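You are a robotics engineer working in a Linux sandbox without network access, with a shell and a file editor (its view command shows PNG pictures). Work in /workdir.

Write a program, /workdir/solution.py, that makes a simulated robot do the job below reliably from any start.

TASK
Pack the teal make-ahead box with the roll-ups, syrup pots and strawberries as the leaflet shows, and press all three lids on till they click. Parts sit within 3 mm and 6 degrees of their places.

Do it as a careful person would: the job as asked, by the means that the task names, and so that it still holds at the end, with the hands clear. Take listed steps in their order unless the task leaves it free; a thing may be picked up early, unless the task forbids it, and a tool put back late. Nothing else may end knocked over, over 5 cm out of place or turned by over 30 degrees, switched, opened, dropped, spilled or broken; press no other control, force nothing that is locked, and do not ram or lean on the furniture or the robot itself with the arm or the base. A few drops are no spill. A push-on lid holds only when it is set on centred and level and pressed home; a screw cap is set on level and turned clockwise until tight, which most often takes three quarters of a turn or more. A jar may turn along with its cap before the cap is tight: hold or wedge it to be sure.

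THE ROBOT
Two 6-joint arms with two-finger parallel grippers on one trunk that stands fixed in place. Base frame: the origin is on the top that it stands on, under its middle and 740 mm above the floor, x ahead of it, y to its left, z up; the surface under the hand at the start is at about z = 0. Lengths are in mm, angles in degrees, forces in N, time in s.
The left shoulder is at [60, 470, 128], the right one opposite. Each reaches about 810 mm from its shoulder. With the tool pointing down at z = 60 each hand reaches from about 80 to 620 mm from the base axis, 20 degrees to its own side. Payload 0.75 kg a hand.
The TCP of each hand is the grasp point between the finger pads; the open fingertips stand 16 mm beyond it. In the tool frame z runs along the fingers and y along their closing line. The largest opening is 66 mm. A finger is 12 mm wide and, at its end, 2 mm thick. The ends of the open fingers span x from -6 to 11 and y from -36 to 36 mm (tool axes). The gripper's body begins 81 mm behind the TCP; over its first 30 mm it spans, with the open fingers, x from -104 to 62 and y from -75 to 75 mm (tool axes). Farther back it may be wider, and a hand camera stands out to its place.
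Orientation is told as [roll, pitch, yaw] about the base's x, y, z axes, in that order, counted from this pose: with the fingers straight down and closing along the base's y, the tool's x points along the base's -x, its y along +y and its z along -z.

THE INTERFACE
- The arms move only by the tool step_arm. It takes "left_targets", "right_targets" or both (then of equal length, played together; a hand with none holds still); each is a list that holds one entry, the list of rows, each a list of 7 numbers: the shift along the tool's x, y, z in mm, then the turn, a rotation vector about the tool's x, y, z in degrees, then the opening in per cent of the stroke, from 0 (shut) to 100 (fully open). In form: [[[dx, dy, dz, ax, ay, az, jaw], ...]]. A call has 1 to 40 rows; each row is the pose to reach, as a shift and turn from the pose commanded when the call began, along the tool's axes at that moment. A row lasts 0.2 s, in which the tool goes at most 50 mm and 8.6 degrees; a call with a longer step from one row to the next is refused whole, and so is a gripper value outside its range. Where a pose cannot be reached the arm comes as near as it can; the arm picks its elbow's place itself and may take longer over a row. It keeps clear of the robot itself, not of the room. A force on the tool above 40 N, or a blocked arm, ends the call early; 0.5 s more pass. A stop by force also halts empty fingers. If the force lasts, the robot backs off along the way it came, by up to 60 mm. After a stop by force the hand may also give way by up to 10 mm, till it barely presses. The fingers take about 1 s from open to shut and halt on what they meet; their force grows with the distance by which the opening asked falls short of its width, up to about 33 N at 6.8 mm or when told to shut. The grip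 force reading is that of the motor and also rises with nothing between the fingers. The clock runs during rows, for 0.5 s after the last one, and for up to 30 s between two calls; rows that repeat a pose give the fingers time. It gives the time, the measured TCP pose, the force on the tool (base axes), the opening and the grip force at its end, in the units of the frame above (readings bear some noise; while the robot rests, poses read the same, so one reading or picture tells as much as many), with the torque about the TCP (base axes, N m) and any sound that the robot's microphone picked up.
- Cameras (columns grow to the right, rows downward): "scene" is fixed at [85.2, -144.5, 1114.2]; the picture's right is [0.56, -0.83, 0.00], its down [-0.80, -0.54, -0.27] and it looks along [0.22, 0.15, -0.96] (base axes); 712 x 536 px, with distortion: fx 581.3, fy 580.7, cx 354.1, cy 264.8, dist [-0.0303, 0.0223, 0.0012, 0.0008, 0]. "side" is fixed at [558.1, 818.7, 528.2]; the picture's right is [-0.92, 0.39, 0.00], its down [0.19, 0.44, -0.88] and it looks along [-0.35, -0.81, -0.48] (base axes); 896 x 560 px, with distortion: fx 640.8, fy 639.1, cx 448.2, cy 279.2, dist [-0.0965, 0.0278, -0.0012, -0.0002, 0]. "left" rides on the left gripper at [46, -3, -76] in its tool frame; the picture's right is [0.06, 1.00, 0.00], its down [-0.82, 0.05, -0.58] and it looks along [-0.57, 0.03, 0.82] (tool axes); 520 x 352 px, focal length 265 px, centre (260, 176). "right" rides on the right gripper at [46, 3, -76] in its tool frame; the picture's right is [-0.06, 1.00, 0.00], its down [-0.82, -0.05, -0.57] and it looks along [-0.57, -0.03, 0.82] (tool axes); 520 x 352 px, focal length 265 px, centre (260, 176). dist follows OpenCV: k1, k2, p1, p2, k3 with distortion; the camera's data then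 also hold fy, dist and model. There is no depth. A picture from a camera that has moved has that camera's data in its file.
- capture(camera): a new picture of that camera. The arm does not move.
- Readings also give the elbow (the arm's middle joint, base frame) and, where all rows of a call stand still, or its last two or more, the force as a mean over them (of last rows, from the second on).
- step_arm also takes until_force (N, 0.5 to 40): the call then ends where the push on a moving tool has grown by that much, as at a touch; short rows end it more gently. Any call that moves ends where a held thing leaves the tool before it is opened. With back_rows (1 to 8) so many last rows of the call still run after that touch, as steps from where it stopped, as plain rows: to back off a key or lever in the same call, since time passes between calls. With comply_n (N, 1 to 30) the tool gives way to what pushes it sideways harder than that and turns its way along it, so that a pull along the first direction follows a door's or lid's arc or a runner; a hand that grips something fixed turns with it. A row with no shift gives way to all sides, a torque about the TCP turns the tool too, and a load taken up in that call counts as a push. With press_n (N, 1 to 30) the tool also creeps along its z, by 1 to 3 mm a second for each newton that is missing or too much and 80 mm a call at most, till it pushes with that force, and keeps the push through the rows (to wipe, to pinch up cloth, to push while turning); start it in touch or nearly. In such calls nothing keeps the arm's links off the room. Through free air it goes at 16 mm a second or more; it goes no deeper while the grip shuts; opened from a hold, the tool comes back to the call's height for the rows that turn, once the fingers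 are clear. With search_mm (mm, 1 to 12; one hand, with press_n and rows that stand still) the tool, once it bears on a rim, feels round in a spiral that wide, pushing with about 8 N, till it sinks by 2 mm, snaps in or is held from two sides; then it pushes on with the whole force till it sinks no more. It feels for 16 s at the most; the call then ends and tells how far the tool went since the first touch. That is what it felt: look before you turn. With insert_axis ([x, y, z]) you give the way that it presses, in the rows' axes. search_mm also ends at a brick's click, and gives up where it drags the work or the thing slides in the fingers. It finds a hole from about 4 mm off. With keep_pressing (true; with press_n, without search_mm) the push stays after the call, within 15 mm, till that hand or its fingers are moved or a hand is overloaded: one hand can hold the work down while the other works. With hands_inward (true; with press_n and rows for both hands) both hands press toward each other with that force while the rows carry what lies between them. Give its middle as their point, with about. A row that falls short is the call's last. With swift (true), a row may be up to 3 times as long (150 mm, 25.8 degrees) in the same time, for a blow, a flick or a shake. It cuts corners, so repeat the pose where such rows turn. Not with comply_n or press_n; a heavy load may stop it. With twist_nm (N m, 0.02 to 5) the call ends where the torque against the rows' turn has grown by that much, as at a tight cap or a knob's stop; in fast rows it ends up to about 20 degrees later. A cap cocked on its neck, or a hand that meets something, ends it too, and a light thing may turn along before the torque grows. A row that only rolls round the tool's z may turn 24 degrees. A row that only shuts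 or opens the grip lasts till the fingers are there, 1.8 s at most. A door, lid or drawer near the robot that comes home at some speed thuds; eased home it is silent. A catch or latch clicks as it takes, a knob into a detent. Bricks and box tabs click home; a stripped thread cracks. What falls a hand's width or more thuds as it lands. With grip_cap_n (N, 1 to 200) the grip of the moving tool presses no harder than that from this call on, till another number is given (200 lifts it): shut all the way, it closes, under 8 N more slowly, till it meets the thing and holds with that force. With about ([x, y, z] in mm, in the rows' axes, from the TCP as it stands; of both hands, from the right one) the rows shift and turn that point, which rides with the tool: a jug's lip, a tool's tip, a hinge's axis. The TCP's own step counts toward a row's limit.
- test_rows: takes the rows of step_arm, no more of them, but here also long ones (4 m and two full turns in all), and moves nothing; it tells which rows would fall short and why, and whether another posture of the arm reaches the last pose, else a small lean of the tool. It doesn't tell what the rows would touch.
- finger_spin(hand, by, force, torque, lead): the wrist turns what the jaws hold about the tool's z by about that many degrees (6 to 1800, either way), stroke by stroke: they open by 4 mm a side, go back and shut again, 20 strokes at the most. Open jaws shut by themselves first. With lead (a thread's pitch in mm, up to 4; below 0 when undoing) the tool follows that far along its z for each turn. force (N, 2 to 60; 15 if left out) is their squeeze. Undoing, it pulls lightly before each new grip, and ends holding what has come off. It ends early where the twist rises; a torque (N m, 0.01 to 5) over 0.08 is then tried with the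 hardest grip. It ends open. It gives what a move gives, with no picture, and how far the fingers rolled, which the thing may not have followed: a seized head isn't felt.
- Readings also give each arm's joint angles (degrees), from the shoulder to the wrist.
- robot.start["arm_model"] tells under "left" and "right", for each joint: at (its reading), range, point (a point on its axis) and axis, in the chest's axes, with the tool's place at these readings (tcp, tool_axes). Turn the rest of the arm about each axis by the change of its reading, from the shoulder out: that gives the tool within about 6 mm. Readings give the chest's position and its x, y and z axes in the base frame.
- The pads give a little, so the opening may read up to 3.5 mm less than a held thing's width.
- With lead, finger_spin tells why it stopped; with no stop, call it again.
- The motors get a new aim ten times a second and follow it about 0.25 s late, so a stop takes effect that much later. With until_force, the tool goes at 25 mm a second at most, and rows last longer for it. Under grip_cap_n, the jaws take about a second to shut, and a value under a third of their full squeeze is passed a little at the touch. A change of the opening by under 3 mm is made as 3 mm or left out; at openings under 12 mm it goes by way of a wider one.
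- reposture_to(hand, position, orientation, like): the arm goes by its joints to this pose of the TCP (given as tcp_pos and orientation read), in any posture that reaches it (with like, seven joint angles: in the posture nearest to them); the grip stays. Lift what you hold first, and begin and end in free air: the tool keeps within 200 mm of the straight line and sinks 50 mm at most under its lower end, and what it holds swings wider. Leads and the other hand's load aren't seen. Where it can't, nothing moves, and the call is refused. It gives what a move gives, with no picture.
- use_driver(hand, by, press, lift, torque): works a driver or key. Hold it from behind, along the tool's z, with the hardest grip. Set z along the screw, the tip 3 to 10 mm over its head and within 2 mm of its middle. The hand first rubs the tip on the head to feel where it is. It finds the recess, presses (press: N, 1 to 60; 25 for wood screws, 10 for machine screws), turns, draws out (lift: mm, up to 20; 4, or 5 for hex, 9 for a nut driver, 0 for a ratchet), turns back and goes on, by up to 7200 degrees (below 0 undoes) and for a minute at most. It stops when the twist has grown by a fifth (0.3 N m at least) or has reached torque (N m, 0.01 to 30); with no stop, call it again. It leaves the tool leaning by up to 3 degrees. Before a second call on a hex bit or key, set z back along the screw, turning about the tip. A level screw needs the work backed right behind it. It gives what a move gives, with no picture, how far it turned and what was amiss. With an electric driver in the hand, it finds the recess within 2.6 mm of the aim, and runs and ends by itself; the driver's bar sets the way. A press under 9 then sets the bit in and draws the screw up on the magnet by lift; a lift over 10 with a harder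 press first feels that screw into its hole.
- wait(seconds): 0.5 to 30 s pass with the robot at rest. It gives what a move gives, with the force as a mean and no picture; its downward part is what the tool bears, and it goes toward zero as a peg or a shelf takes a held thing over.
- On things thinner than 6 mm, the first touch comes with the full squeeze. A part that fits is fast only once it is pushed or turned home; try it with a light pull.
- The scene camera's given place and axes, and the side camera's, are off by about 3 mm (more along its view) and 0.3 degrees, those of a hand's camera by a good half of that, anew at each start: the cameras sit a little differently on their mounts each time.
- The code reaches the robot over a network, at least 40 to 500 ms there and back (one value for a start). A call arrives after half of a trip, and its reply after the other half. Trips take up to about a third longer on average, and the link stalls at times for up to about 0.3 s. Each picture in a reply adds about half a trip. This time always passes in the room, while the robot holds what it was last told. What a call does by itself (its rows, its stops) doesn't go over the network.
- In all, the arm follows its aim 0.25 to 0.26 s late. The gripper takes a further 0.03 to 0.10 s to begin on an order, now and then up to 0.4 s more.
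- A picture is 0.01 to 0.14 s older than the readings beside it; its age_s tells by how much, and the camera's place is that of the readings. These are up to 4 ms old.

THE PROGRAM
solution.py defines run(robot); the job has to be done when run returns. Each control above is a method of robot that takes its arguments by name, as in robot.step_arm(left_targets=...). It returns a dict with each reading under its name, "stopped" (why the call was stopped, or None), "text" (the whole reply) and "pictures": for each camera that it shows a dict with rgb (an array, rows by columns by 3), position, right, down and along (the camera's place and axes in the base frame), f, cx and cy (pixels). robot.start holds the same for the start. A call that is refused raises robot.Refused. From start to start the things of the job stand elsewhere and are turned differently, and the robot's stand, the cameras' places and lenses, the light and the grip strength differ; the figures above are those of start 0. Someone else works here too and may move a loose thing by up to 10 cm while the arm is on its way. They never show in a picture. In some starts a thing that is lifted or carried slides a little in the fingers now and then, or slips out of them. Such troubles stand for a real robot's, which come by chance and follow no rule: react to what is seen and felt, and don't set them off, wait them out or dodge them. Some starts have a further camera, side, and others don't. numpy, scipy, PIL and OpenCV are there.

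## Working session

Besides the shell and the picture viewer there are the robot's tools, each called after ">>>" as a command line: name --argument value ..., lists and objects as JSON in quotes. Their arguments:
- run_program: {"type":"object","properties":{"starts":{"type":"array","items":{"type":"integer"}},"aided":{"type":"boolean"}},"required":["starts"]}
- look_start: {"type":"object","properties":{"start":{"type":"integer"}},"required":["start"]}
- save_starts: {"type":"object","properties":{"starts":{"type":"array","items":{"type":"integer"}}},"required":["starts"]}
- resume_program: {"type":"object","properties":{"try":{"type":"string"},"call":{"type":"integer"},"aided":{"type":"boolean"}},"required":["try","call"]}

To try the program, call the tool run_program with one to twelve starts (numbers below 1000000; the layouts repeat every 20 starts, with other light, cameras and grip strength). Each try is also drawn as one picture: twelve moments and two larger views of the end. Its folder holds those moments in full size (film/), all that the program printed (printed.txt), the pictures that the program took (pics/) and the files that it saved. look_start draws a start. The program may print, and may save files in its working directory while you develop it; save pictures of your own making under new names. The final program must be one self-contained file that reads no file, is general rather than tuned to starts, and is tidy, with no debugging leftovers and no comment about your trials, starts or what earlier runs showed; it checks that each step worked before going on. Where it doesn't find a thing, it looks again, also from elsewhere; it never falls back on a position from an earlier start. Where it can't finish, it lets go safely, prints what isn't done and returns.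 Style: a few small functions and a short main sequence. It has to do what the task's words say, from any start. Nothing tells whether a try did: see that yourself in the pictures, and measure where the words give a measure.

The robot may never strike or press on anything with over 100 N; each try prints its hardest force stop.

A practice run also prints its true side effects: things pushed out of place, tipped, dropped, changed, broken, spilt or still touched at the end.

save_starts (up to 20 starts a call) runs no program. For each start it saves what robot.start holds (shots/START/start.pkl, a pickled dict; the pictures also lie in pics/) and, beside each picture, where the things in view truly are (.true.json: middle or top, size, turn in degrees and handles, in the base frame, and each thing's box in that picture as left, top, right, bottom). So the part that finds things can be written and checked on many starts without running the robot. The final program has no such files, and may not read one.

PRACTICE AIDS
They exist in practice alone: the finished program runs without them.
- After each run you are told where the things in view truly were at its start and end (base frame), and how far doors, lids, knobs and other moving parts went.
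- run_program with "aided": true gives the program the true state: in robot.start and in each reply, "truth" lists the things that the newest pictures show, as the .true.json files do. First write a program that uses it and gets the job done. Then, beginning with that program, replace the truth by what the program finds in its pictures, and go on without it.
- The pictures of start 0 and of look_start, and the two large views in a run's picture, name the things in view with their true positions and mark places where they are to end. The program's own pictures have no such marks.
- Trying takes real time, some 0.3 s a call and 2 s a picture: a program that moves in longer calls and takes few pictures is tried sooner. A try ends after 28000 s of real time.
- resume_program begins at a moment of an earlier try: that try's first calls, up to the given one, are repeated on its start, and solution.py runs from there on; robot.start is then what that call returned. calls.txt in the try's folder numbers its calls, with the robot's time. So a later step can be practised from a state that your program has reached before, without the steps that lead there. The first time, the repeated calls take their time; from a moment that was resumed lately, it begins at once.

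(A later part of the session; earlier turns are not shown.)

```bash
cd /workdir; ls; ls dev dev/src runs; wc -l dev/src/* dev/*.py; cat dev/src/a_geometry.py dev/src/b_vision.py
```

```text
dev
pics
runs
shots
solution.py
start0
w
dev:
b1.py
dbg.py
ex1.py
ex2.py
ex3.py
ex4.py
exlib.py
f1.py
k1.py
k2.py
k3.py
k4.py
kin_test.py
lv.py
old
p1.py
p2.py
p3.py
p4.py
plot.py
sheet.py
src
t1.py
t10.py
t11.py
t12.py
t13.py
t14.py
t15.py
t2.py
t3.py
t4.py
t5.py
t6.py
t7.py
t8.py
t9.py
tool.py
v0.py
x1.py
x2.py

dev/src:
a_geometry.py
b_vision.py
c_parts.py
d_belief.py
e_arm.py
f_room.py

runs:
002_start7
003_start7
004_start7
005_start12
006_start12
007_start13
008_start13
009_start13
010_start13
   150 dev/src/a_geometry.py
   124 dev/src/b_vision.py
   120 dev/src/c_parts.py
    69 dev/src/d_belief.py
   169 dev/src/e_arm.py
    76 dev/src/f_room.py
    30 dev/b1.py
    72 dev/dbg.py
    18 dev/ex1.py
    42 dev/ex2.py
    32 dev/ex3.py
    34 dev/ex4.py
    58 dev/exlib.py
    25 dev/f1.py
    48 dev/k1.py
    57 dev/k2.py
    27 dev/k3.py
    12 dev/k4.py
    13 dev/kin_test.py
    33 dev/lv.py
    70 dev/p1.py
    24 dev/p2.py
    22 dev/p3.py
    10 dev/p4.py
    20 dev/plot.py
     9 dev/sheet.py
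    13 dev/t1.py
     5 dev/t10.py
    10 dev/t11.py
     7 dev/t12.py
     5 dev/t13.py
    19 dev/t14.py
    12 dev/t15.py
     8 dev/t2.py
    17 dev/t3.py
    15 dev/t4.py
    31 dev/t5.py
    11 dev/t6.py
    16 dev/t7.py
    12 dev/t8.py
    11 dev/t9.py
    73 dev/tool.py
   192 dev/v0.py
    75 dev/x1.py
   169 dev/x2.py
  2065 total
"""Packs the make-ahead box as its leaflet shows and presses the three lids on.

The scene camera finds the things; the hand cameras measure them by matching
outlines of known shapes. The same pictures calibrate the arms, whose motor
readings are some degrees off. Lengths are in mm, angles in degrees.
"""
from collections import namedtuple

import cv2
import numpy as np
from numpy.linalg import inv, norm
from scipy import ndimage
from scipy.linalg import block_diag
from scipy.spatial import ConvexHull
from scipy.spatial.transform import Rotation


# ---------------------------------------------------------------- geometry

def pose(place=(0, 0, 0), turn=(0, 0, 0)):
    """A 4 x 4 pose from a place and a rotation vector."""
    T = np.eye(4)
    T[:3, :3] = cv2.Rodrigues(np.radians(np.asarray(turn, float)))[0]
    T[:3, 3] = place
    return T


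def level(x=0, y=0, z=0, yaw=0):
    return pose((x, y, z), (0, 0, yaw))


def twist(T):
    """The place and the rotation vector of a pose, as six numbers."""
    return np.r_[T[:3, 3], Rotation.from_matrix(T[:3, :3]).as_rotvec(degrees=True)]


def nudged(T, step):
    return T @ pose(step[:3], step[3:])


DOWN = pose(turn=(0, 180, 0))


def raised(T, height):
    return level(z=height) @ T


def adjoint(T):
    """Turns small steps of the frame T into steps of the frame that T is told in."""
    R = T[:3, :3]
    return np.block([[R, np.radians(np.cross(T[:3, 3], R, axisb=0, axisc=0))], [0 * R, R]])


def heading(T):
    return np.degrees(np.arctan2(T[1, 0], T[0, 0]))


def wrap(angle, period=360):
    return (angle + period / 2) % period - period / 2


def carried(T, points):
    return np.asarray(points, float) @ T[:3, :3].T + T[:3, 3]


def block(xs, ys, zs):
    return np.array([(x, y, z) for x in xs for y in ys for z in zs], float)


def lathe(profile, sides=32):
    """The corners of a round solid from its (radius, height) profile."""
    a = np.arange(sides) * 2 * np.pi / sides
    return np.vstack([np.c_[r * np.cos(a), r * np.sin(a), np.full(sides, z)] for r, z in profile])


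def rounded(x, y, radius, profile, steps=3):
    """Copies of an (outset, height) profile round a rectangle with round corners."""
    out, z = np.array(profile, float).T
    loop = []
    for k, (sx, sy) in enumerate([(1, 1), (-1, 1), (-1, -1), (1, -1)]):
        for a in (k + np.linspace(0, 1, steps + 1)) * np.pi / 2:
            loop.append(np.c_[sx * (x - radius) + (radius + out) * np.cos(a),
                              sy * (y - radius) + (radius + out) * np.sin(a), z])
    return loop


def wall(loop):
    """The convex pieces between neighbouring profiles of a closed loop."""
    return [np.r_[a, b] for a, b in zip(loop, loop[1:] + loop[:1]) if norm(a - b) > 1e-6]


class Shape:
    """A union of convex solids, with sample points along its edges."""

    def __init__(self, solids, spacing=3.0):
        hulls = [ConvexHull(points) for points in solids]
        self.corners = [h.points[h.vertices] for h in hulls]
        self.planes = [np.unique(h.equations.round(5), axis=0) for h in hulls]
        every = np.vstack(self.corners)
        self.bounds = block(*zip(every.min(0), every.max(0)))
        samples = []
        for k, hull in enumerate(hulls):
            rows = self._edge_samples(hull, spacing)
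            for planes in self.planes[:k] + self.planes[k + 1:]:
                rows = rows[(rows[:, :3] @ planes[:, :3].T + planes[:, 3]).max(1) > 0.02]
            samples.append(rows)
        samples = np.vstack(samples)
        self.points, self.along, self.face_a, self.face_b = np.split(samples[:, :12], 4, axis=1)
        self.length = samples[:, 12]
        self.sharp = (self.face_a * self.face_b).sum(1) < 0.6

    @staticmethod
    def _edge_samples(hull, spacing):
        rows, normals = [], hull.equations[:, :3]
        for i, triangle in enumerate(hull.simplices):
            for corner, j in enumerate(hull.neighbors[i]):
                if j > i and normals[i] @ normals[j] < 0.9999:
                    a, b = hull.points[np.delete(triangle, corner)]
                    size = norm(b - a)
                    n = max(1, round(size / spacing))
                    rows += [[*(a + (b - a) * (m + 0.5) / n), *(b - a) / size,
                              *normals[i], *normals[j], size / n] for m in range(n)]
        return np.array(rows)

    @staticmethod
    def _near(seen, rays, grow):
        """Which rays pass through the rectangle round these points of a camera's frame."""
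        if seen[:, 2].min() < 5:
            return np.full(len(rays), seen[:, 2].max() > 5)
        flat, margin = seen[:, :2] / seen[:, 2:], (2 * abs(grow) + 0.1) / seen[:, 2].min()
        return ((rays[:, :2] > flat.min(0) - margin) & (rays[:, :2] < flat.max(0) + margin)).all(1)

    def depth(self, T, rays, grow=0.0):
        """How deep the rays (x, y, 1) of a camera go before they meet the shape at T."""
        depth, back = np.full(len(rays), np.inf), inv(T)
        if not self._near(carried(T, self.bounds), rays, grow).any():
            return depth
        origin, ways = back[:3, 3], rays @ back[:3, :3].T
        for corners, planes in zip(self.corners, self.planes):
            near = self._near(carried(T, corners), rays, grow)
            if near.any():
                slope = ways[near] @ planes[:, :3].T + 1e-12
                t = -(planes[:, :3] @ origin + planes[:, 3] - grow) / slope
                enter, leave = np.where(slope < 0, t, 0).max(1), np.where(slope > 0, t, np.inf).min(1)
                depth[near] = np.minimum(depth[near], np.where(enter < leave, enter, np.inf))
        return depth

    def gap(self, points):
        """About how far the nearest of these points is from the shape; negative inside."""
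        return min((points @ planes[:, :3].T + planes[:, 3]).max(1).min() for planes in self.planes)


# ---------------------------------------------------------------- pictures

class View:
    """A picture without distortion, in colours that make the table top look the same."""

    def __init__(self, picture, balance=1.0):
        rgb = picture["rgb"]
        self.focal = picture["f"]
        self.centre = np.array([picture["cx"], picture["cy"]]) - 0.5
        if picture.get("dist") is not None:
            u, v = self.centre
            given = np.array([[self.focal, 0, u], [0, picture["fy"], v], [0, 0, 1]])
            ideal = np.array([[self.focal, 0, u], [0, self.focal, v], [0, 0, 1]])
            rgb = cv2.undistort(rgb, given, np.array(picture["dist"], float), None, ideal)
        self.image = cv2.GaussianBlur((rgb * balance).astype(np.float32), (0, 0), 0.6)
        self.size = np.array(rgb.shape[1::-1])

    def pixels(self, points):
        return points[..., :2] / points[..., 2:] * self.focal + self.centre

    def rays(self, pixels):
        return np.c_[(pixels - self.centre) / self.focal, np.ones(len(pixels))]

    def holds(self, pixels):
        return ((pixels > 3) & (pixels < self.size - 4)).all(-1)

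    def colours(self, pixels):
        return cv2.remap(self.image, pixels.astype(np.float32), None, cv2.INTER_LINEAR,
                         borderMode=cv2.BORDER_REPLICATE)


class Outline:
    """The edges of a shape that a view shows, given the shape's pose T in the camera."""

    def __init__(self, view, shape, T, covers=()):
        points, turn = carried(T, shape.points), T[:3, :3]
        front_a = (shape.face_a @ turn.T * points).sum(1) < 0
        front_b = (shape.face_b @ turn.T * points).sum(1) < 0
        drawn = np.where(shape.sharp, front_a | front_b, front_a ^ front_b)
        i = np.flatnonzero(drawn & (points[:, 2] > 20))
        i = i[view.holds(view.pixels(points[i]))]
        for cover, place, grow in [*covers, (shape, T, -0.1)]:
            i = i[cover.depth(place, points[i] / points[i, 2:], grow) > points[i, 2] - 0.3]
        points, self.index = points[i], i
        self.pixels = view.pixels(points)
        step = view.pixels(points + 0.1 * shape.along[i] @ turn.T) - self.pixels + 1e-9
        self.tangent = step / norm(step, axis=1, keepdims=True)
        self.normal = self.tangent @ [[0, 1], [-1, 0]]
        inside = [np.isfinite(shape.depth(T, view.rays(self.pixels + s * self.normal))) for s in (1.2, -1.2)]
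        self.normal[inside[0]] *= -1
        self.outer = inside[0] != inside[1]
        self.weight = np.minimum(10 * norm(step, axis=1) * shape.length[i], 6) * np.where(self.outer, 1, 0.3)
        pull = np.c_[self.normal, -(self.normal * points[:, :2]).sum(1) / points[:, 2]]
        pull = pull * view.focal / points[:, 2:] @ turn
        self.slopes = np.c_[pull, np.radians(np.cross(shape.points[i], pull))]

    def evidence(self, view, tint, reach):
        """Where edges cross each sample's normal, and how much each looks like the shape's."""
        steps = np.arange(-2 * reach - 6, 2 * reach + 7) / 2
        line = self.pixels[:, None] + steps[:, None] * self.normal[:, None]
        strips = [view.colours(line + s * self.tangent[:, None]) for s in (-1, 0, 1)]
        colour = sum(strips) / 3
        scale = ndimage.uniform_filter1d(colour.mean(2), 9, axis=1) + 40
        change = norm(np.roll(colour, -1, 1) - np.roll(colour, 1, 1), axis=2) / scale
        sideways = norm(strips[2] - strips[0], axis=2) / scale / 2
        before, after = np.roll(change, 1, 1), np.roll(change, -1, 1)
        peak = (change > before) & (change >= after) & (abs(steps) <= reach)
        offset = steps + peak * 0.25 * (before - after) / np.minimum(before - 2 * change + after, -1e-6)
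        hue = tint(colour)
        drop = np.clip(np.roll(hue, 4, 1) - np.roll(hue, -4, 1), -0.2, 0.8)
        likeness = np.where(self.outer[:, None], 0.2 + drop, 0.6)
        return offset, peak * likeness * change ** 2 / (change ** 2 + 4 * sideways ** 2 + 0.04 ** 2)


def best_guess(outline, strength, doubt, reach):
    """The step of pose, among those that the doubt allows, that lays most samples on edges."""
    random = np.random.default_rng(0)
    rows, middle = np.arange(len(strength))[:, None], strength.shape[1] // 2
    mean, spread, firmness = np.zeros(6), doubt, inv(doubt)
    for blur in np.geomspace(max(reach / 5, 1.5), 0.8, 6):
        field = np.minimum(ndimage.gaussian_filter1d(strength, 2 * blur, axis=1) * 5 * blur, 1)
        guesses = random.multivariate_normal(mean, spread, 600, check_valid="ignore")
        columns = np.clip(np.rint(2 * outline.slopes @ guesses.T).astype(int) + middle, 0, 2 * middle)
        score = 0.1 * outline.weight @ field[rows, columns] - 0.5 * (guesses @ firmness * guesses).sum(1)
        best = guesses[np.argsort(score)[-30:]]
        mean, spread = best[-8:].mean(0), 1.5 * np.cov(best.T)
    return mean


Fit = namedtuple("Fit", "pose information pull share surprise")


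def match(view, shape, tint, T, doubt, covers=()):
    """Lays a shape on its edges, starting from T with the covariance doubt.

    Gives the pose, the information and the pull that the edges have on it,
    and the share of the outline that they confirm; None if little is in view.
    """
    expected, firmness = T, inv(doubt)
    for stage in range(4):
        outline = Outline(view, shape, T, covers)
        if outline.weight.sum() < 25:
            return None
        J = outline.slopes
        if stage == 0:
            reach = int(np.clip(3 * np.sqrt(np.percentile((J @ doubt * J).sum(1), 80)), 3, 60))
            T = nudged(T, best_guess(outline, outline.evidence(view, tint, reach)[1], doubt, reach))
            continue
        offset, strength = outline.evidence(view, tint, 7)
        step, so_far = np.zeros(6), twist(inv(expected) @ T)
        for width in np.geomspace(2.5 / stage, 0.7, 6):
            miss = offset - (J @ step)[:, None]
            vote = strength * np.exp(-0.5 * (miss / width) ** 2)
            total = vote.sum(1)
            weight = outline.weight * total / (total + 0.15) / (15 * width ** 2)
            information = J.T @ (J * weight[:, None])
            pull = J.T @ (weight * (vote * miss).sum(1) / (total + 1e-9))
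            step += np.linalg.solve(information + firmness, pull - firmness @ (so_far + step))
        T = nudged(T, step)
    share = np.average(np.minimum(total / 0.6, 1), weights=outline.weight * outline.outer + 1e-6)
    shift = twist(inv(expected) @ T)
    return Fit(T, information, firmness @ shift, share, shift @ firmness @ shift)
```

```bash
cd /workdir; cat dev/src/c_parts.py dev/src/d_belief.py
```

```text
# ---------------------------------------------------------------- the parts
# A part's frame has its origin in the middle of its underside. The box's x points to its pot end.

SIGNS = (-1, 1)


def box_solids():
    solids = wall(rounded(114.8, 93, 6.8, [(-3.2, 0), (0, 3.2), (0, 55.2), (-0.8, 56), (-2.2, 56),
                                           (-3, 55.2), (-3, 0.5)]))
    ring = wall(rounded(21.65, 21.65, 21.65, [(0, 1), (0, 10.9), (-2.15, 10.9), (-2.15, 1)], 4))
    for s in SIGNS:
        solids += [block((17, 58), (s * y - 1.43, s * y + 1.43), (1, 13)) for y in (20.55, 73.55)]
        solids += [block((56.6, 59.4), (s * 19.4, s * 74.7), (1, 13.01))]
        solids += [block((9 + k * 2.6, 9 + k * 5.45), (s * 83.3, s * 91), (1, 42.5)) for k in SIGNS]
        solids += [block((106, 113), (s * 2.6, s * 5.45), (1, 42.5))]
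        solids += [piece + (83.5, s * 47, 0) for piece in ring]
    return solids + [block((-112.3, 112.3), (-90.5, 90.5), (0.6, 3))]


def divider_solids(half, ribs):
    plate = np.r_[block((4.7 - half, half - 4.7), (-2, 2), [0]), block((-half, half), (-2, 2), (4.7, 46))]
    return [plate] + [block((s * 2.6, s * 5.5), (-6, 6), (0.2, 38.5)) for s in SIGNS if ribs]


def rack_solids():
    solids = [block((-54, 54), (-86, 86), (0, 3)), block((-29.8, 29.8), (-1.8, 1.8), (1, 40))]
    for s in SIGNS:
        for k in SIGNS:
            solids += [block((s * 50.9, s * 53.9), (k * 12, k * 79), (1, 12))]
            solids += [block((s * 31.2, s * 36.9), (k * y - 1.85, k * y + 1.85), (1, 15))
                       for y in (10.5, 41.65, 48.6, 79.7)]
    return solids


def roll_solids():
    profile = [(10.7, -47.6), (12.8, -44.8), (12.8, 44.8), (10.7, 47.6)]
    return [lathe(profile)[:, [2, 0, 1]] + (0, 0, 12.8)]


def pot_solids():
    collar = rounded(21.4, 21.4, 21.4, [(0, 26.5), (0, 33), (-1.9, 33), (-1.9, 26.5)], 6)
    return [lathe([(18.3, 0), (19.4, 26.6)])] + wall(collar)


def berry_solids():
    profile = [(7.4, -18.5), (11.1, -17.5), (15.1, -12), (16.6, -5), (15.4, 2), (13.2, 9), (9.7, 16),
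               (5.6, 22), (1.5, 23.6)]
    lying = level(-0.5, -0.3, 14.2, -7) @ pose(turn=(0, 24.2, 0))
    return [carried(lying, lathe(profile, 24)[:, [2, 0, 1]])]


def lid_solids():
    skirt = [block((-118.5, 118.5), (s * 96.5, s * 93.7), (0, 9)) for s in SIGNS]
    skirt += [block((s * 118.5, s * 115.7), (-96.4, 96.4), (0, 9)) for s in SIGNS]
    return skirt + [np.vstack(rounded(35, 7, 2, [(0, 12), (0, 25.5), (-1.5, 27)], 2))]


def both_fingers(finger, opening):
    return [(np.array(finger) + (0, opening / 2, 0)) * (1, s, 1) for s in SIGNS]


FINGER_OUTLINE = [(8.75, 0, 16), (-1.5, 0, 16), (23.2, 36.7, -60), (-29.85, 7.9, -62)]
FINGER = np.r_[block((-1.5, 8.75), (0, 1.5), [16]), block((-18, 18), (1, 18.5), [-24]),
               block((-28, 29), (2.5, 26), [-48]), block((-22, 22), (3, 26), [-78])]
HAND = [block((-22, 22), (-75, 75), (-105, -78.5)), block((-35, 25), (-30, 30), (-240, -100)),
        block((-104, -30), (-32, 32), (-150, -101))]


def contrast(more, less, gain):
    """A tint that tells how much the colour channels 'more' outweigh the channels 'less'."""
    def tint(colours):
        a, b = colours[..., more].mean(-1), colours[..., less].mean(-1)
        return gain * (a - b) / (a + b + 20)
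    return tint


def teal(colours):
    return np.clip(contrast([1, 2], [0], 5)(colours), -0.1, 1)


def white(colours):
    return np.log(colours.min(-1) + 20)


def black(colours):
    return np.clip((110 - colours.max(-1)) / 50, 0, 1)


class Kind:
    """A kind of part: how it looks, and how it is held."""

    def __init__(self, name, solids, tint, turns, width, hold, past=0, squeeze=200, across=False):
        self.name, self.shape, self.tint = name, Shape(solids), tint
        self.height = self.shape.bounds[:, 2].max()
        self.turns = turns        # the turns about z that leave it the same
        self.width = width        # between the fingers
        self.hold = hold          # the point that the fingers close on
        self.past = past          # how far the fingertips go past that point
        self.squeeze = squeeze
        self.across = across      # the fingers close along its x instead of its y

    def grip(self, flip, lean=0):
        """The pose of the tool that holds the part, leaning about the part's x."""
        leaned = pose(carried(level(yaw=flip), self.hold), (lean, 0, 0)) @ level(yaw=flip + 90 * self.across)
        return leaned @ DOWN @ pose((-3, 0, self.past - 16))


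ROUND, HALVES = range(0, 360, 15), (0, 180)
WARM, RED, YELLOW = contrast([0], [2], 2.5), contrast([0], [1], 2.5), contrast([1], [2], 2.5)
BOX = Kind("box", box_solids(), teal, [0], 3, (-14, 91.5, 42), 12)
LONG = Kind("long divider", divider_solids(88.5, True), white, HALVES, 4, (21, 0, 37), 10)
SHORT = Kind("short divider", divider_solids(50, False), white, HALVES, 4, (0, 0, 37), 10)
RACK = Kind("rack", rack_solids(), WARM, HALVES, 3.6, (0, 0, 30), 10)
ROLL = Kind("roll-up", roll_solids(), WARM, HALVES, 25.6, (0, 0, 12.8), 6, squeeze=4)
POT = Kind("syrup pot", pot_solids(), white, ROUND, 42, (0, 0, 29.5), 7, squeeze=8)
CAP = Kind("pot lid", [lathe([(24, 0), (24, 9.4), (23.4, 10.4)])], YELLOW, ROUND, 48, (0, 0, 6), 4, squeeze=8)
BERRY = Kind("strawberry", berry_solids(), RED, [0], 43, (0, 0, 11), 4, squeeze=4, across=True)
LID = Kind("box lid", lid_solids(), teal, HALVES, 14, (0, 0, 21), 7)


# ---------------------------------------------------------------- what is where

def variances(*spreads):
    return np.diag(np.square(np.array(spreads, float)))


class Belief:
    """A Kalman filter over the poses of cameras and things and the errors of the arms."""

    def __init__(self):
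        self.links, self.doubt = [], np.zeros((0, 0))

    def add(self, link, doubt):
        self.links.append(link)
        self.doubt = block_diag(self.doubt, doubt)
        return slice(len(self.doubt) - len(doubt), len(self.doubt))

    def between(self, camera, thing):
        """The thing's pose in the camera, its slopes in the filter's state, and its covariance."""
        place = thing.place()
        J = thing.slopes(place) - camera.slopes(place)
        noise = adjoint(inv(place) @ camera.place())
        noise = noise @ variances(0.2, 0.2, 0.3, 0.05, 0.05, 0.05) @ noise.T
        return inv(camera.place()) @ place, J, J @ self.doubt @ J.T + noise

    def update(self, camera, thing, fit):
        so_far = np.zeros(len(self.doubt))
        for _ in range(3):
            T, J, spread = self.between(camera, thing)
            gain = self.doubt @ J.T @ inv(np.eye(6) + fit.information @ spread)
            total = gain @ (fit.information @ (twist(inv(T) @ fit.pose) + J @ so_far) + fit.pull)
            for link in self.links:
                link.correct((total - so_far)[link.span])
            so_far = total
        self.doubt -= gain @ fit.information @ J @ self.doubt
        self.doubt = (self.doubt + self.doubt.T) / 2


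class Link:
    """A frame with an uncertain pose, fixed in the room or riding on a parent link."""

    def __init__(self, belief, T, doubt, parent=None):
        self.belief, self.pose, self.parent = belief, T, parent
        self.span = belief.add(self, doubt)

    def place(self):
        return self.parent.place() @ self.pose if self.parent else self.pose

    def own_slopes(self):
        return np.eye(6)

    def slopes(self, frame):
        """How a frame that rides on this link moves with the filter's state."""
        J = self.parent.slopes(frame) if self.parent else np.zeros((6, len(self.belief.doubt)))
        J[:, self.span] = adjoint(inv(frame) @ self.place()) @ self.own_slopes()
        return J

    def correct(self, step):
        self.pose = nudged(self.pose, step)

    def loosen(self, doubt):
        self.belief.doubt[self.span, self.span] += doubt

    def restart(self, T, doubt, parent=None):
        self.pose, self.parent = T, parent
        self.belief.doubt[self.span] = self.belief.doubt[:, self.span] = 0
        self.loosen(doubt)
```

```bash
cd /workdir; cat dev/src/e_arm.py dev/src/f_room.py
```

```text
# ---------------------------------------------------------------- the arms

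SHOULDERS = {"left": (60, 470, 128), "right": (60, -470, 128)}
JOINTS = [((0, 0, 0), 2), ((0, 0, 0), 1), ((59.55, 0, 300), 1),
          ((0, 0, 200), 2), ((0, 0, 100), 1), ((0, 0, 104.8), 2)]
MASSES = [(0.8, (0, 0, 0)), (0.8, (20, 0, 210)), (0.32, (0, 0, 105)),
          (0.41, (0, 0, 50)), (0.12, (0, 0, 45)), (0.8, (10, 0, 0))]
MOUNTS = {"left": pose((46.39, -2.54, -75.6), (-28.087, -26.462, 83.622)),
          "right": pose((46.5, 2.6, -75.45), (-26.872, -28.548, 90.208))}
STROKE = 66


def joint_frames(side, angles):
    """The frames of the six joints, and last that of the tool."""
    frames = [pose(SHOULDERS[side])]
    for angle, (offset, axis) in zip(angles, JOINTS):
        frames.append(frames[-1] @ pose(offset, np.eye(3)[axis] * angle))
    return frames[1:] + [frames[-1] @ pose((0, 0, 95))]


def wrist_of(side, tool):
    return tool[:3, 3] - 199.8 * tool[:3, 2] - SHOULDERS[side]


def joint_angles(side, tool):
    wrist = wrist_of(side, tool)
    upper, fore, crank = np.hypot(59.55, 300), 300, np.arctan2(59.55, 300)
    bend = np.arccos(np.clip((wrist @ wrist - upper ** 2 - fore ** 2) / (2 * upper * fore), -1, 1))
    waist = np.arctan2(wrist[1], wrist[0])
    shoulder = (np.arctan2(norm(wrist[:2]), wrist[2]) - crank
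                - np.arctan2(fore * np.sin(bend), upper + fore * np.cos(bend)))
    forearm = Rotation.from_euler("ZY", [waist, shoulder + bend + crank]).as_matrix()
    hand = Rotation.from_matrix(forearm.T @ tool[:3, :3]).as_euler("ZYZ")
    return np.degrees([waist, shoulder, bend + crank, *hand])


def gravity_torques(frames):
    centres = np.array([carried(frame, centre) for frame, (_, centre) in zip(frames, MASSES)])
    weights = np.outer([mass for mass, _ in MASSES], (0, 0, -9.81e-3))
    return np.array([frames[j][:3, axis] @ np.cross(centres[j:] - frames[j][:3, 3], weights[j:]).sum(0)
                     for j, (_, axis) in enumerate(JOINTS)])


class Arm(Link):
    """An arm whose link is its tool's true pose.

    Its errors are six joint offsets, three joints' sag under gravity and its base's shift.
    It commands each joint ahead of its goal by what friction will hold back.
    """

    def __init__(self, robot, side, belief):
        self.robot, self.side = robot, side
        self.errors = np.r_[np.zeros(6), -0.06, -0.08, -0.2, np.zeros(3)]
        super().__init__(belief, None, variances(1.5, 1.5, 1.5, 3, 2, 2.5, 0.05, 0.08, 0.2, 0.7, 0.7, 1.8))
        self.read(robot.start)
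        self.aim = self.read_pose
        self.jaw = min(self.opening, STROKE)
        self.way = np.zeros(6)                      # how each joint turned last, from -1 to 1
        self.friction = np.array([0.08, 0.25, 0.45, 0.18, 0.2, 0.16])
        self.lag_doubt = np.array([variances(1, s) for s in (0.04, 0.25, 0.15, 0.05, 0.06, 0.05)])

    def read(self, reply):
        self.reply = reply
        turn = Rotation.from_euler("xyz", reply[self.side + "_orientation"], degrees=True)
        self.read_pose = pose(reply[self.side + "_tcp_pos"], turn.as_rotvec(degrees=True)) @ DOWN
        self.angles = joint_angles(self.side, self.read_pose)
        self.torques = gravity_torques(joint_frames(self.side, self.angles))
        self.opening = reply[self.side + "_opening"]
        self.correct(0)

    def bias(self, torques):
        return self.errors[:6] + np.r_[0, self.errors[6:9], 0, 0] * torques

    def correct(self, step):
        self.errors = self.errors + step
        self.frames = joint_frames(self.side, self.angles + self.bias(self.torques))
        self.pose = pose(self.errors[9:]) @ self.frames[-1]

    def own_slopes(self):
        back = inv(self.frames[-1])
        turns = np.array([adjoint(back @ frame)[:, 3 + axis]
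                          for frame, (_, axis) in zip(self.frames, JOINTS)]).T
        return np.c_[turns, (turns * self.torques)[:, 1:4], adjoint(back)[:, :3]]

    def readings_for(self, tool):
        """The joint readings at which the tool truly has this pose, and the torques there."""
        angles = joint_angles(self.side, pose(-self.errors[9:]) @ tool)
        torques = gravity_torques(joint_frames(self.side, angles))
        return angles - self.bias(torques), torques

    def strain(self, tool):
        """Grows as a pose comes nearer to the limits of reach, and passes 1 at them."""
        angles = self.readings_for(tool)[0]
        reach = norm(wrist_of(self.side, tool))
        return max((reach - 400) / 197, (angles[4] - 60) / 62, abs(angles[5]) / 168, abs(angles[3]) / 150)

    def lead(self, torques):
        sag = np.array([0, 0.45 - 0.15 * torques[1], -0.3, 0, 0, 0])
        return sag + self.way * (self.friction + [0, 0.08 * abs(torques[1]), 0, 0, 0, 0])

    def learn_lag(self, travel):
        """After a free move: corrects the friction and what the robot is taken to aim at."""
        aimed = joint_angles(self.side, self.aim)
        for j, miss in enumerate(aimed - self.angles - self.lead(self.torques)):
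            doubt, slopes = self.lag_doubt[j], np.array([1, self.way[j]])
            doubt[0, 0] += 0.08 ** 2 + (0.3 * min(travel / 200, 1)) ** 2 + 25 * (abs(miss) > 1.2)
            gain = doubt @ slopes / (slopes @ doubt @ slopes + 0.13 ** 2)
            doubt -= np.outer(gain, slopes @ doubt)
            aimed[j] -= gain[0] * miss
            self.friction[j] += gain[1] * miss
        self.aim = joint_frames(self.side, aimed)[-1]

    def route(self, goals, pace):
        """Tool poses along straight lines through the goals, turning the way the wrist can."""
        here, poses = self.pose, []
        for goal in goals:
            spin = wrap(heading(goal) - heading(here))
            a, b = joint_angles(self.side, here), joint_angles(self.side, goal)
            spin += 360 * np.round(((b[0] - b[5]) - (a[0] - a[5]) - spin) / 360)
            lean = twist(inv(level(yaw=spin) @ here) @ goal)[3:]
            shift = goal[:3, 3] - here[:3, 3]
            n = int(max(norm(shift) / pace, (abs(spin) + norm(lean)) / 6)) + 1
            for part in np.arange(1, n + 1) / n:
                between = level(yaw=spin * part) @ here @ pose(turn=lean * part)
                between[:3, 3] = here[:3, 3] + shift * part
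                poses.append(between)
            here = goal
        return poses

    def send(self, aims, **options):
        """Commands these poses one after the other, in as many calls as it takes."""
        steps = []
        for last, aim in zip([self.aim] + aims, aims):
            step = twist(inv(last) @ aim)
            n = int(max(norm(step[:3]) / 48, norm(step[3:]) / 8.3)) + 1
            steps += [nudged(last, step * k / n) for k in range(1, n + 1)]
        for k in range(0, len(steps), 40):
            rows = [[*twist(inv(self.aim) @ aim).tolist(), 100 * self.jaw / STROKE] for aim in steps[k:k + 40]]
            self.read(self.robot.step_arm(**{self.side + "_targets": [rows]}, **options))
            if self.reply["stopped"]:
                self.aim = self.read_pose
                return False
            self.aim = steps[k:k + 40][-1]
        return True

    def move(self, *goals, jaw=None, pace=30, touch=False, **options):
        """Takes the tool through these true poses; with touch, it may be held up on the way."""
        self.jaw = self.jaw if jaw is None else float(np.clip(jaw, 0, STROKE))
        start, last, aims = self.pose, self.angles, []
        for tool in self.route(goals, pace):
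            angles, torques = self.readings_for(tool)
            self.way, last = np.clip(self.way + (angles - last) / 0.1, -1, 1), angles
            aims.append(joint_frames(self.side, angles + self.lead(torques))[-1])
        done = self.send(aims + aims[-1:], **options)
        travel = norm(twist(inv(start) @ self.pose) * (1, 1, 1, 2, 2, 2))
        self.loosen(variances(*[0.02] * 6, 0, 0, 0, 0.1, 0.1, 0.1) * travel / 100)
        if done and not touch:
            self.learn_lag(travel)
        return done

    def set_jaw(self, jaw, **options):
        self.jaw = float(np.clip(jaw, 0, STROKE))
        self.send([self.aim] * 2, **options)

    def miss(self, goal):
        """How far the tool is from a pose: along and about the base's axes."""
        return np.r_[self.pose[:3, 3] - goal[:3, 3], twist(self.pose @ inv(goal))[3:]]


# ---------------------------------------------------------------- looking

NUDGED = variances(6, 6, 2, 1.5, 1.5, 5)


class Thing(Link):
    def __init__(self, belief, kind, T, doubt):
        super().__init__(belief, T, doubt)
        self.kind = kind
        self.slack = NUDGED       # the covariance of what may befall it unseen


class Room:
    """The robot, its cameras and the things that it knows of."""

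    def __init__(self, robot):
        self.robot, self.belief, self.things = robot, Belief(), []
        self.arms = {side: Arm(robot, side, self.belief) for side in SHOULDERS}
        self.cameras = {side: Link(self.belief, MOUNTS[side], variances(2, 2, 2.5, 0.25, 0.25, 0.25), arm)
                        for side, arm in self.arms.items()}
        scene = robot.start["pictures"]["scene"]
        turn = Rotation.from_matrix(np.c_[scene["right"], scene["down"], scene["along"]])
        self.cameras["scene"] = Link(self.belief, pose(scene["position"], turn.as_rotvec(degrees=True)),
                                     variances(3, 3, 5, 0.3, 0.3, 0.3))

    def capture(self, name):
        return View(self.robot.capture(camera=name)["pictures"][name])

    def calibrate_mount(self, side):
        """The open fingers show how a hand's camera sits on its mount."""
        arm, camera = self.arms[side], self.cameras[side]
        fingers = Link(self.belief, np.eye(4), np.zeros((6, 6)), arm)
        T, _, doubt = self.belief.between(camera, fingers)
        fit = match(self.capture(side), Shape(both_fingers(FINGER_OUTLINE, arm.opening)), black, T, doubt)
        if fit and fit.share > 0.6:
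            self.belief.update(camera, fingers, fit)

    def hand_shapes(self):
        return {arm: Shape(both_fingers(FINGER, arm.opening) + HAND, 100) for arm in self.arms.values()}

    def covers(self, camera, hands):
        """The shapes that may hide things from a camera, by their owners."""
        back = inv(camera.place())
        covers = {thing: (thing.kind.shape, back @ thing.place(), 0.7) for thing in self.things}
        return {**covers, **{arm: (shape, back @ arm.place(), 1.0) for arm, shape in hands.items()}}

    def observe(self, camera, view, thing, covers, slack=None):
        """Measures a thing: True if it is seen, False if it is missing, None if it is out of view.

        With slack, a covariance, it is also sought as far off as it may have been moved.
        """
        kind, others = thing.kind, [cover for owner, cover in covers.items() if owner is not thing]
        T, _, doubt = self.belief.between(camera, thing)
        fit = match(view, kind.shape, kind.tint, T, doubt, others)
        if fit is None:
            return None
        firm = fit.share > 0.55 and fit.surprise < 20
        if slack is not None:
            moved = match(view, kind.shape, kind.tint, T, doubt + slack, others)
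            if moved and moved.share > 0.55 and (not firm or moved.share > fit.share + 0.06):
                thing.loosen(slack)
                fit, firm = moved, True
        if firm:
            self.belief.update(camera, thing, fit)
        return firm

    def look(self, name, *focus):
        """Measures all that a camera sees, and tells what became of the first thing in focus."""
        camera, view, seen = self.cameras[name], self.capture(name), {}
        hands = self.hand_shapes()
        for thing in sorted(self.things, key=lambda thing: (thing in focus, -len(thing.kind.shape.points))):
            slack = thing.slack if thing in focus else None
            seen[thing] = self.observe(camera, view, thing, self.covers(camera, hands), slack)
        return seen[focus[0]] if focus else None
```

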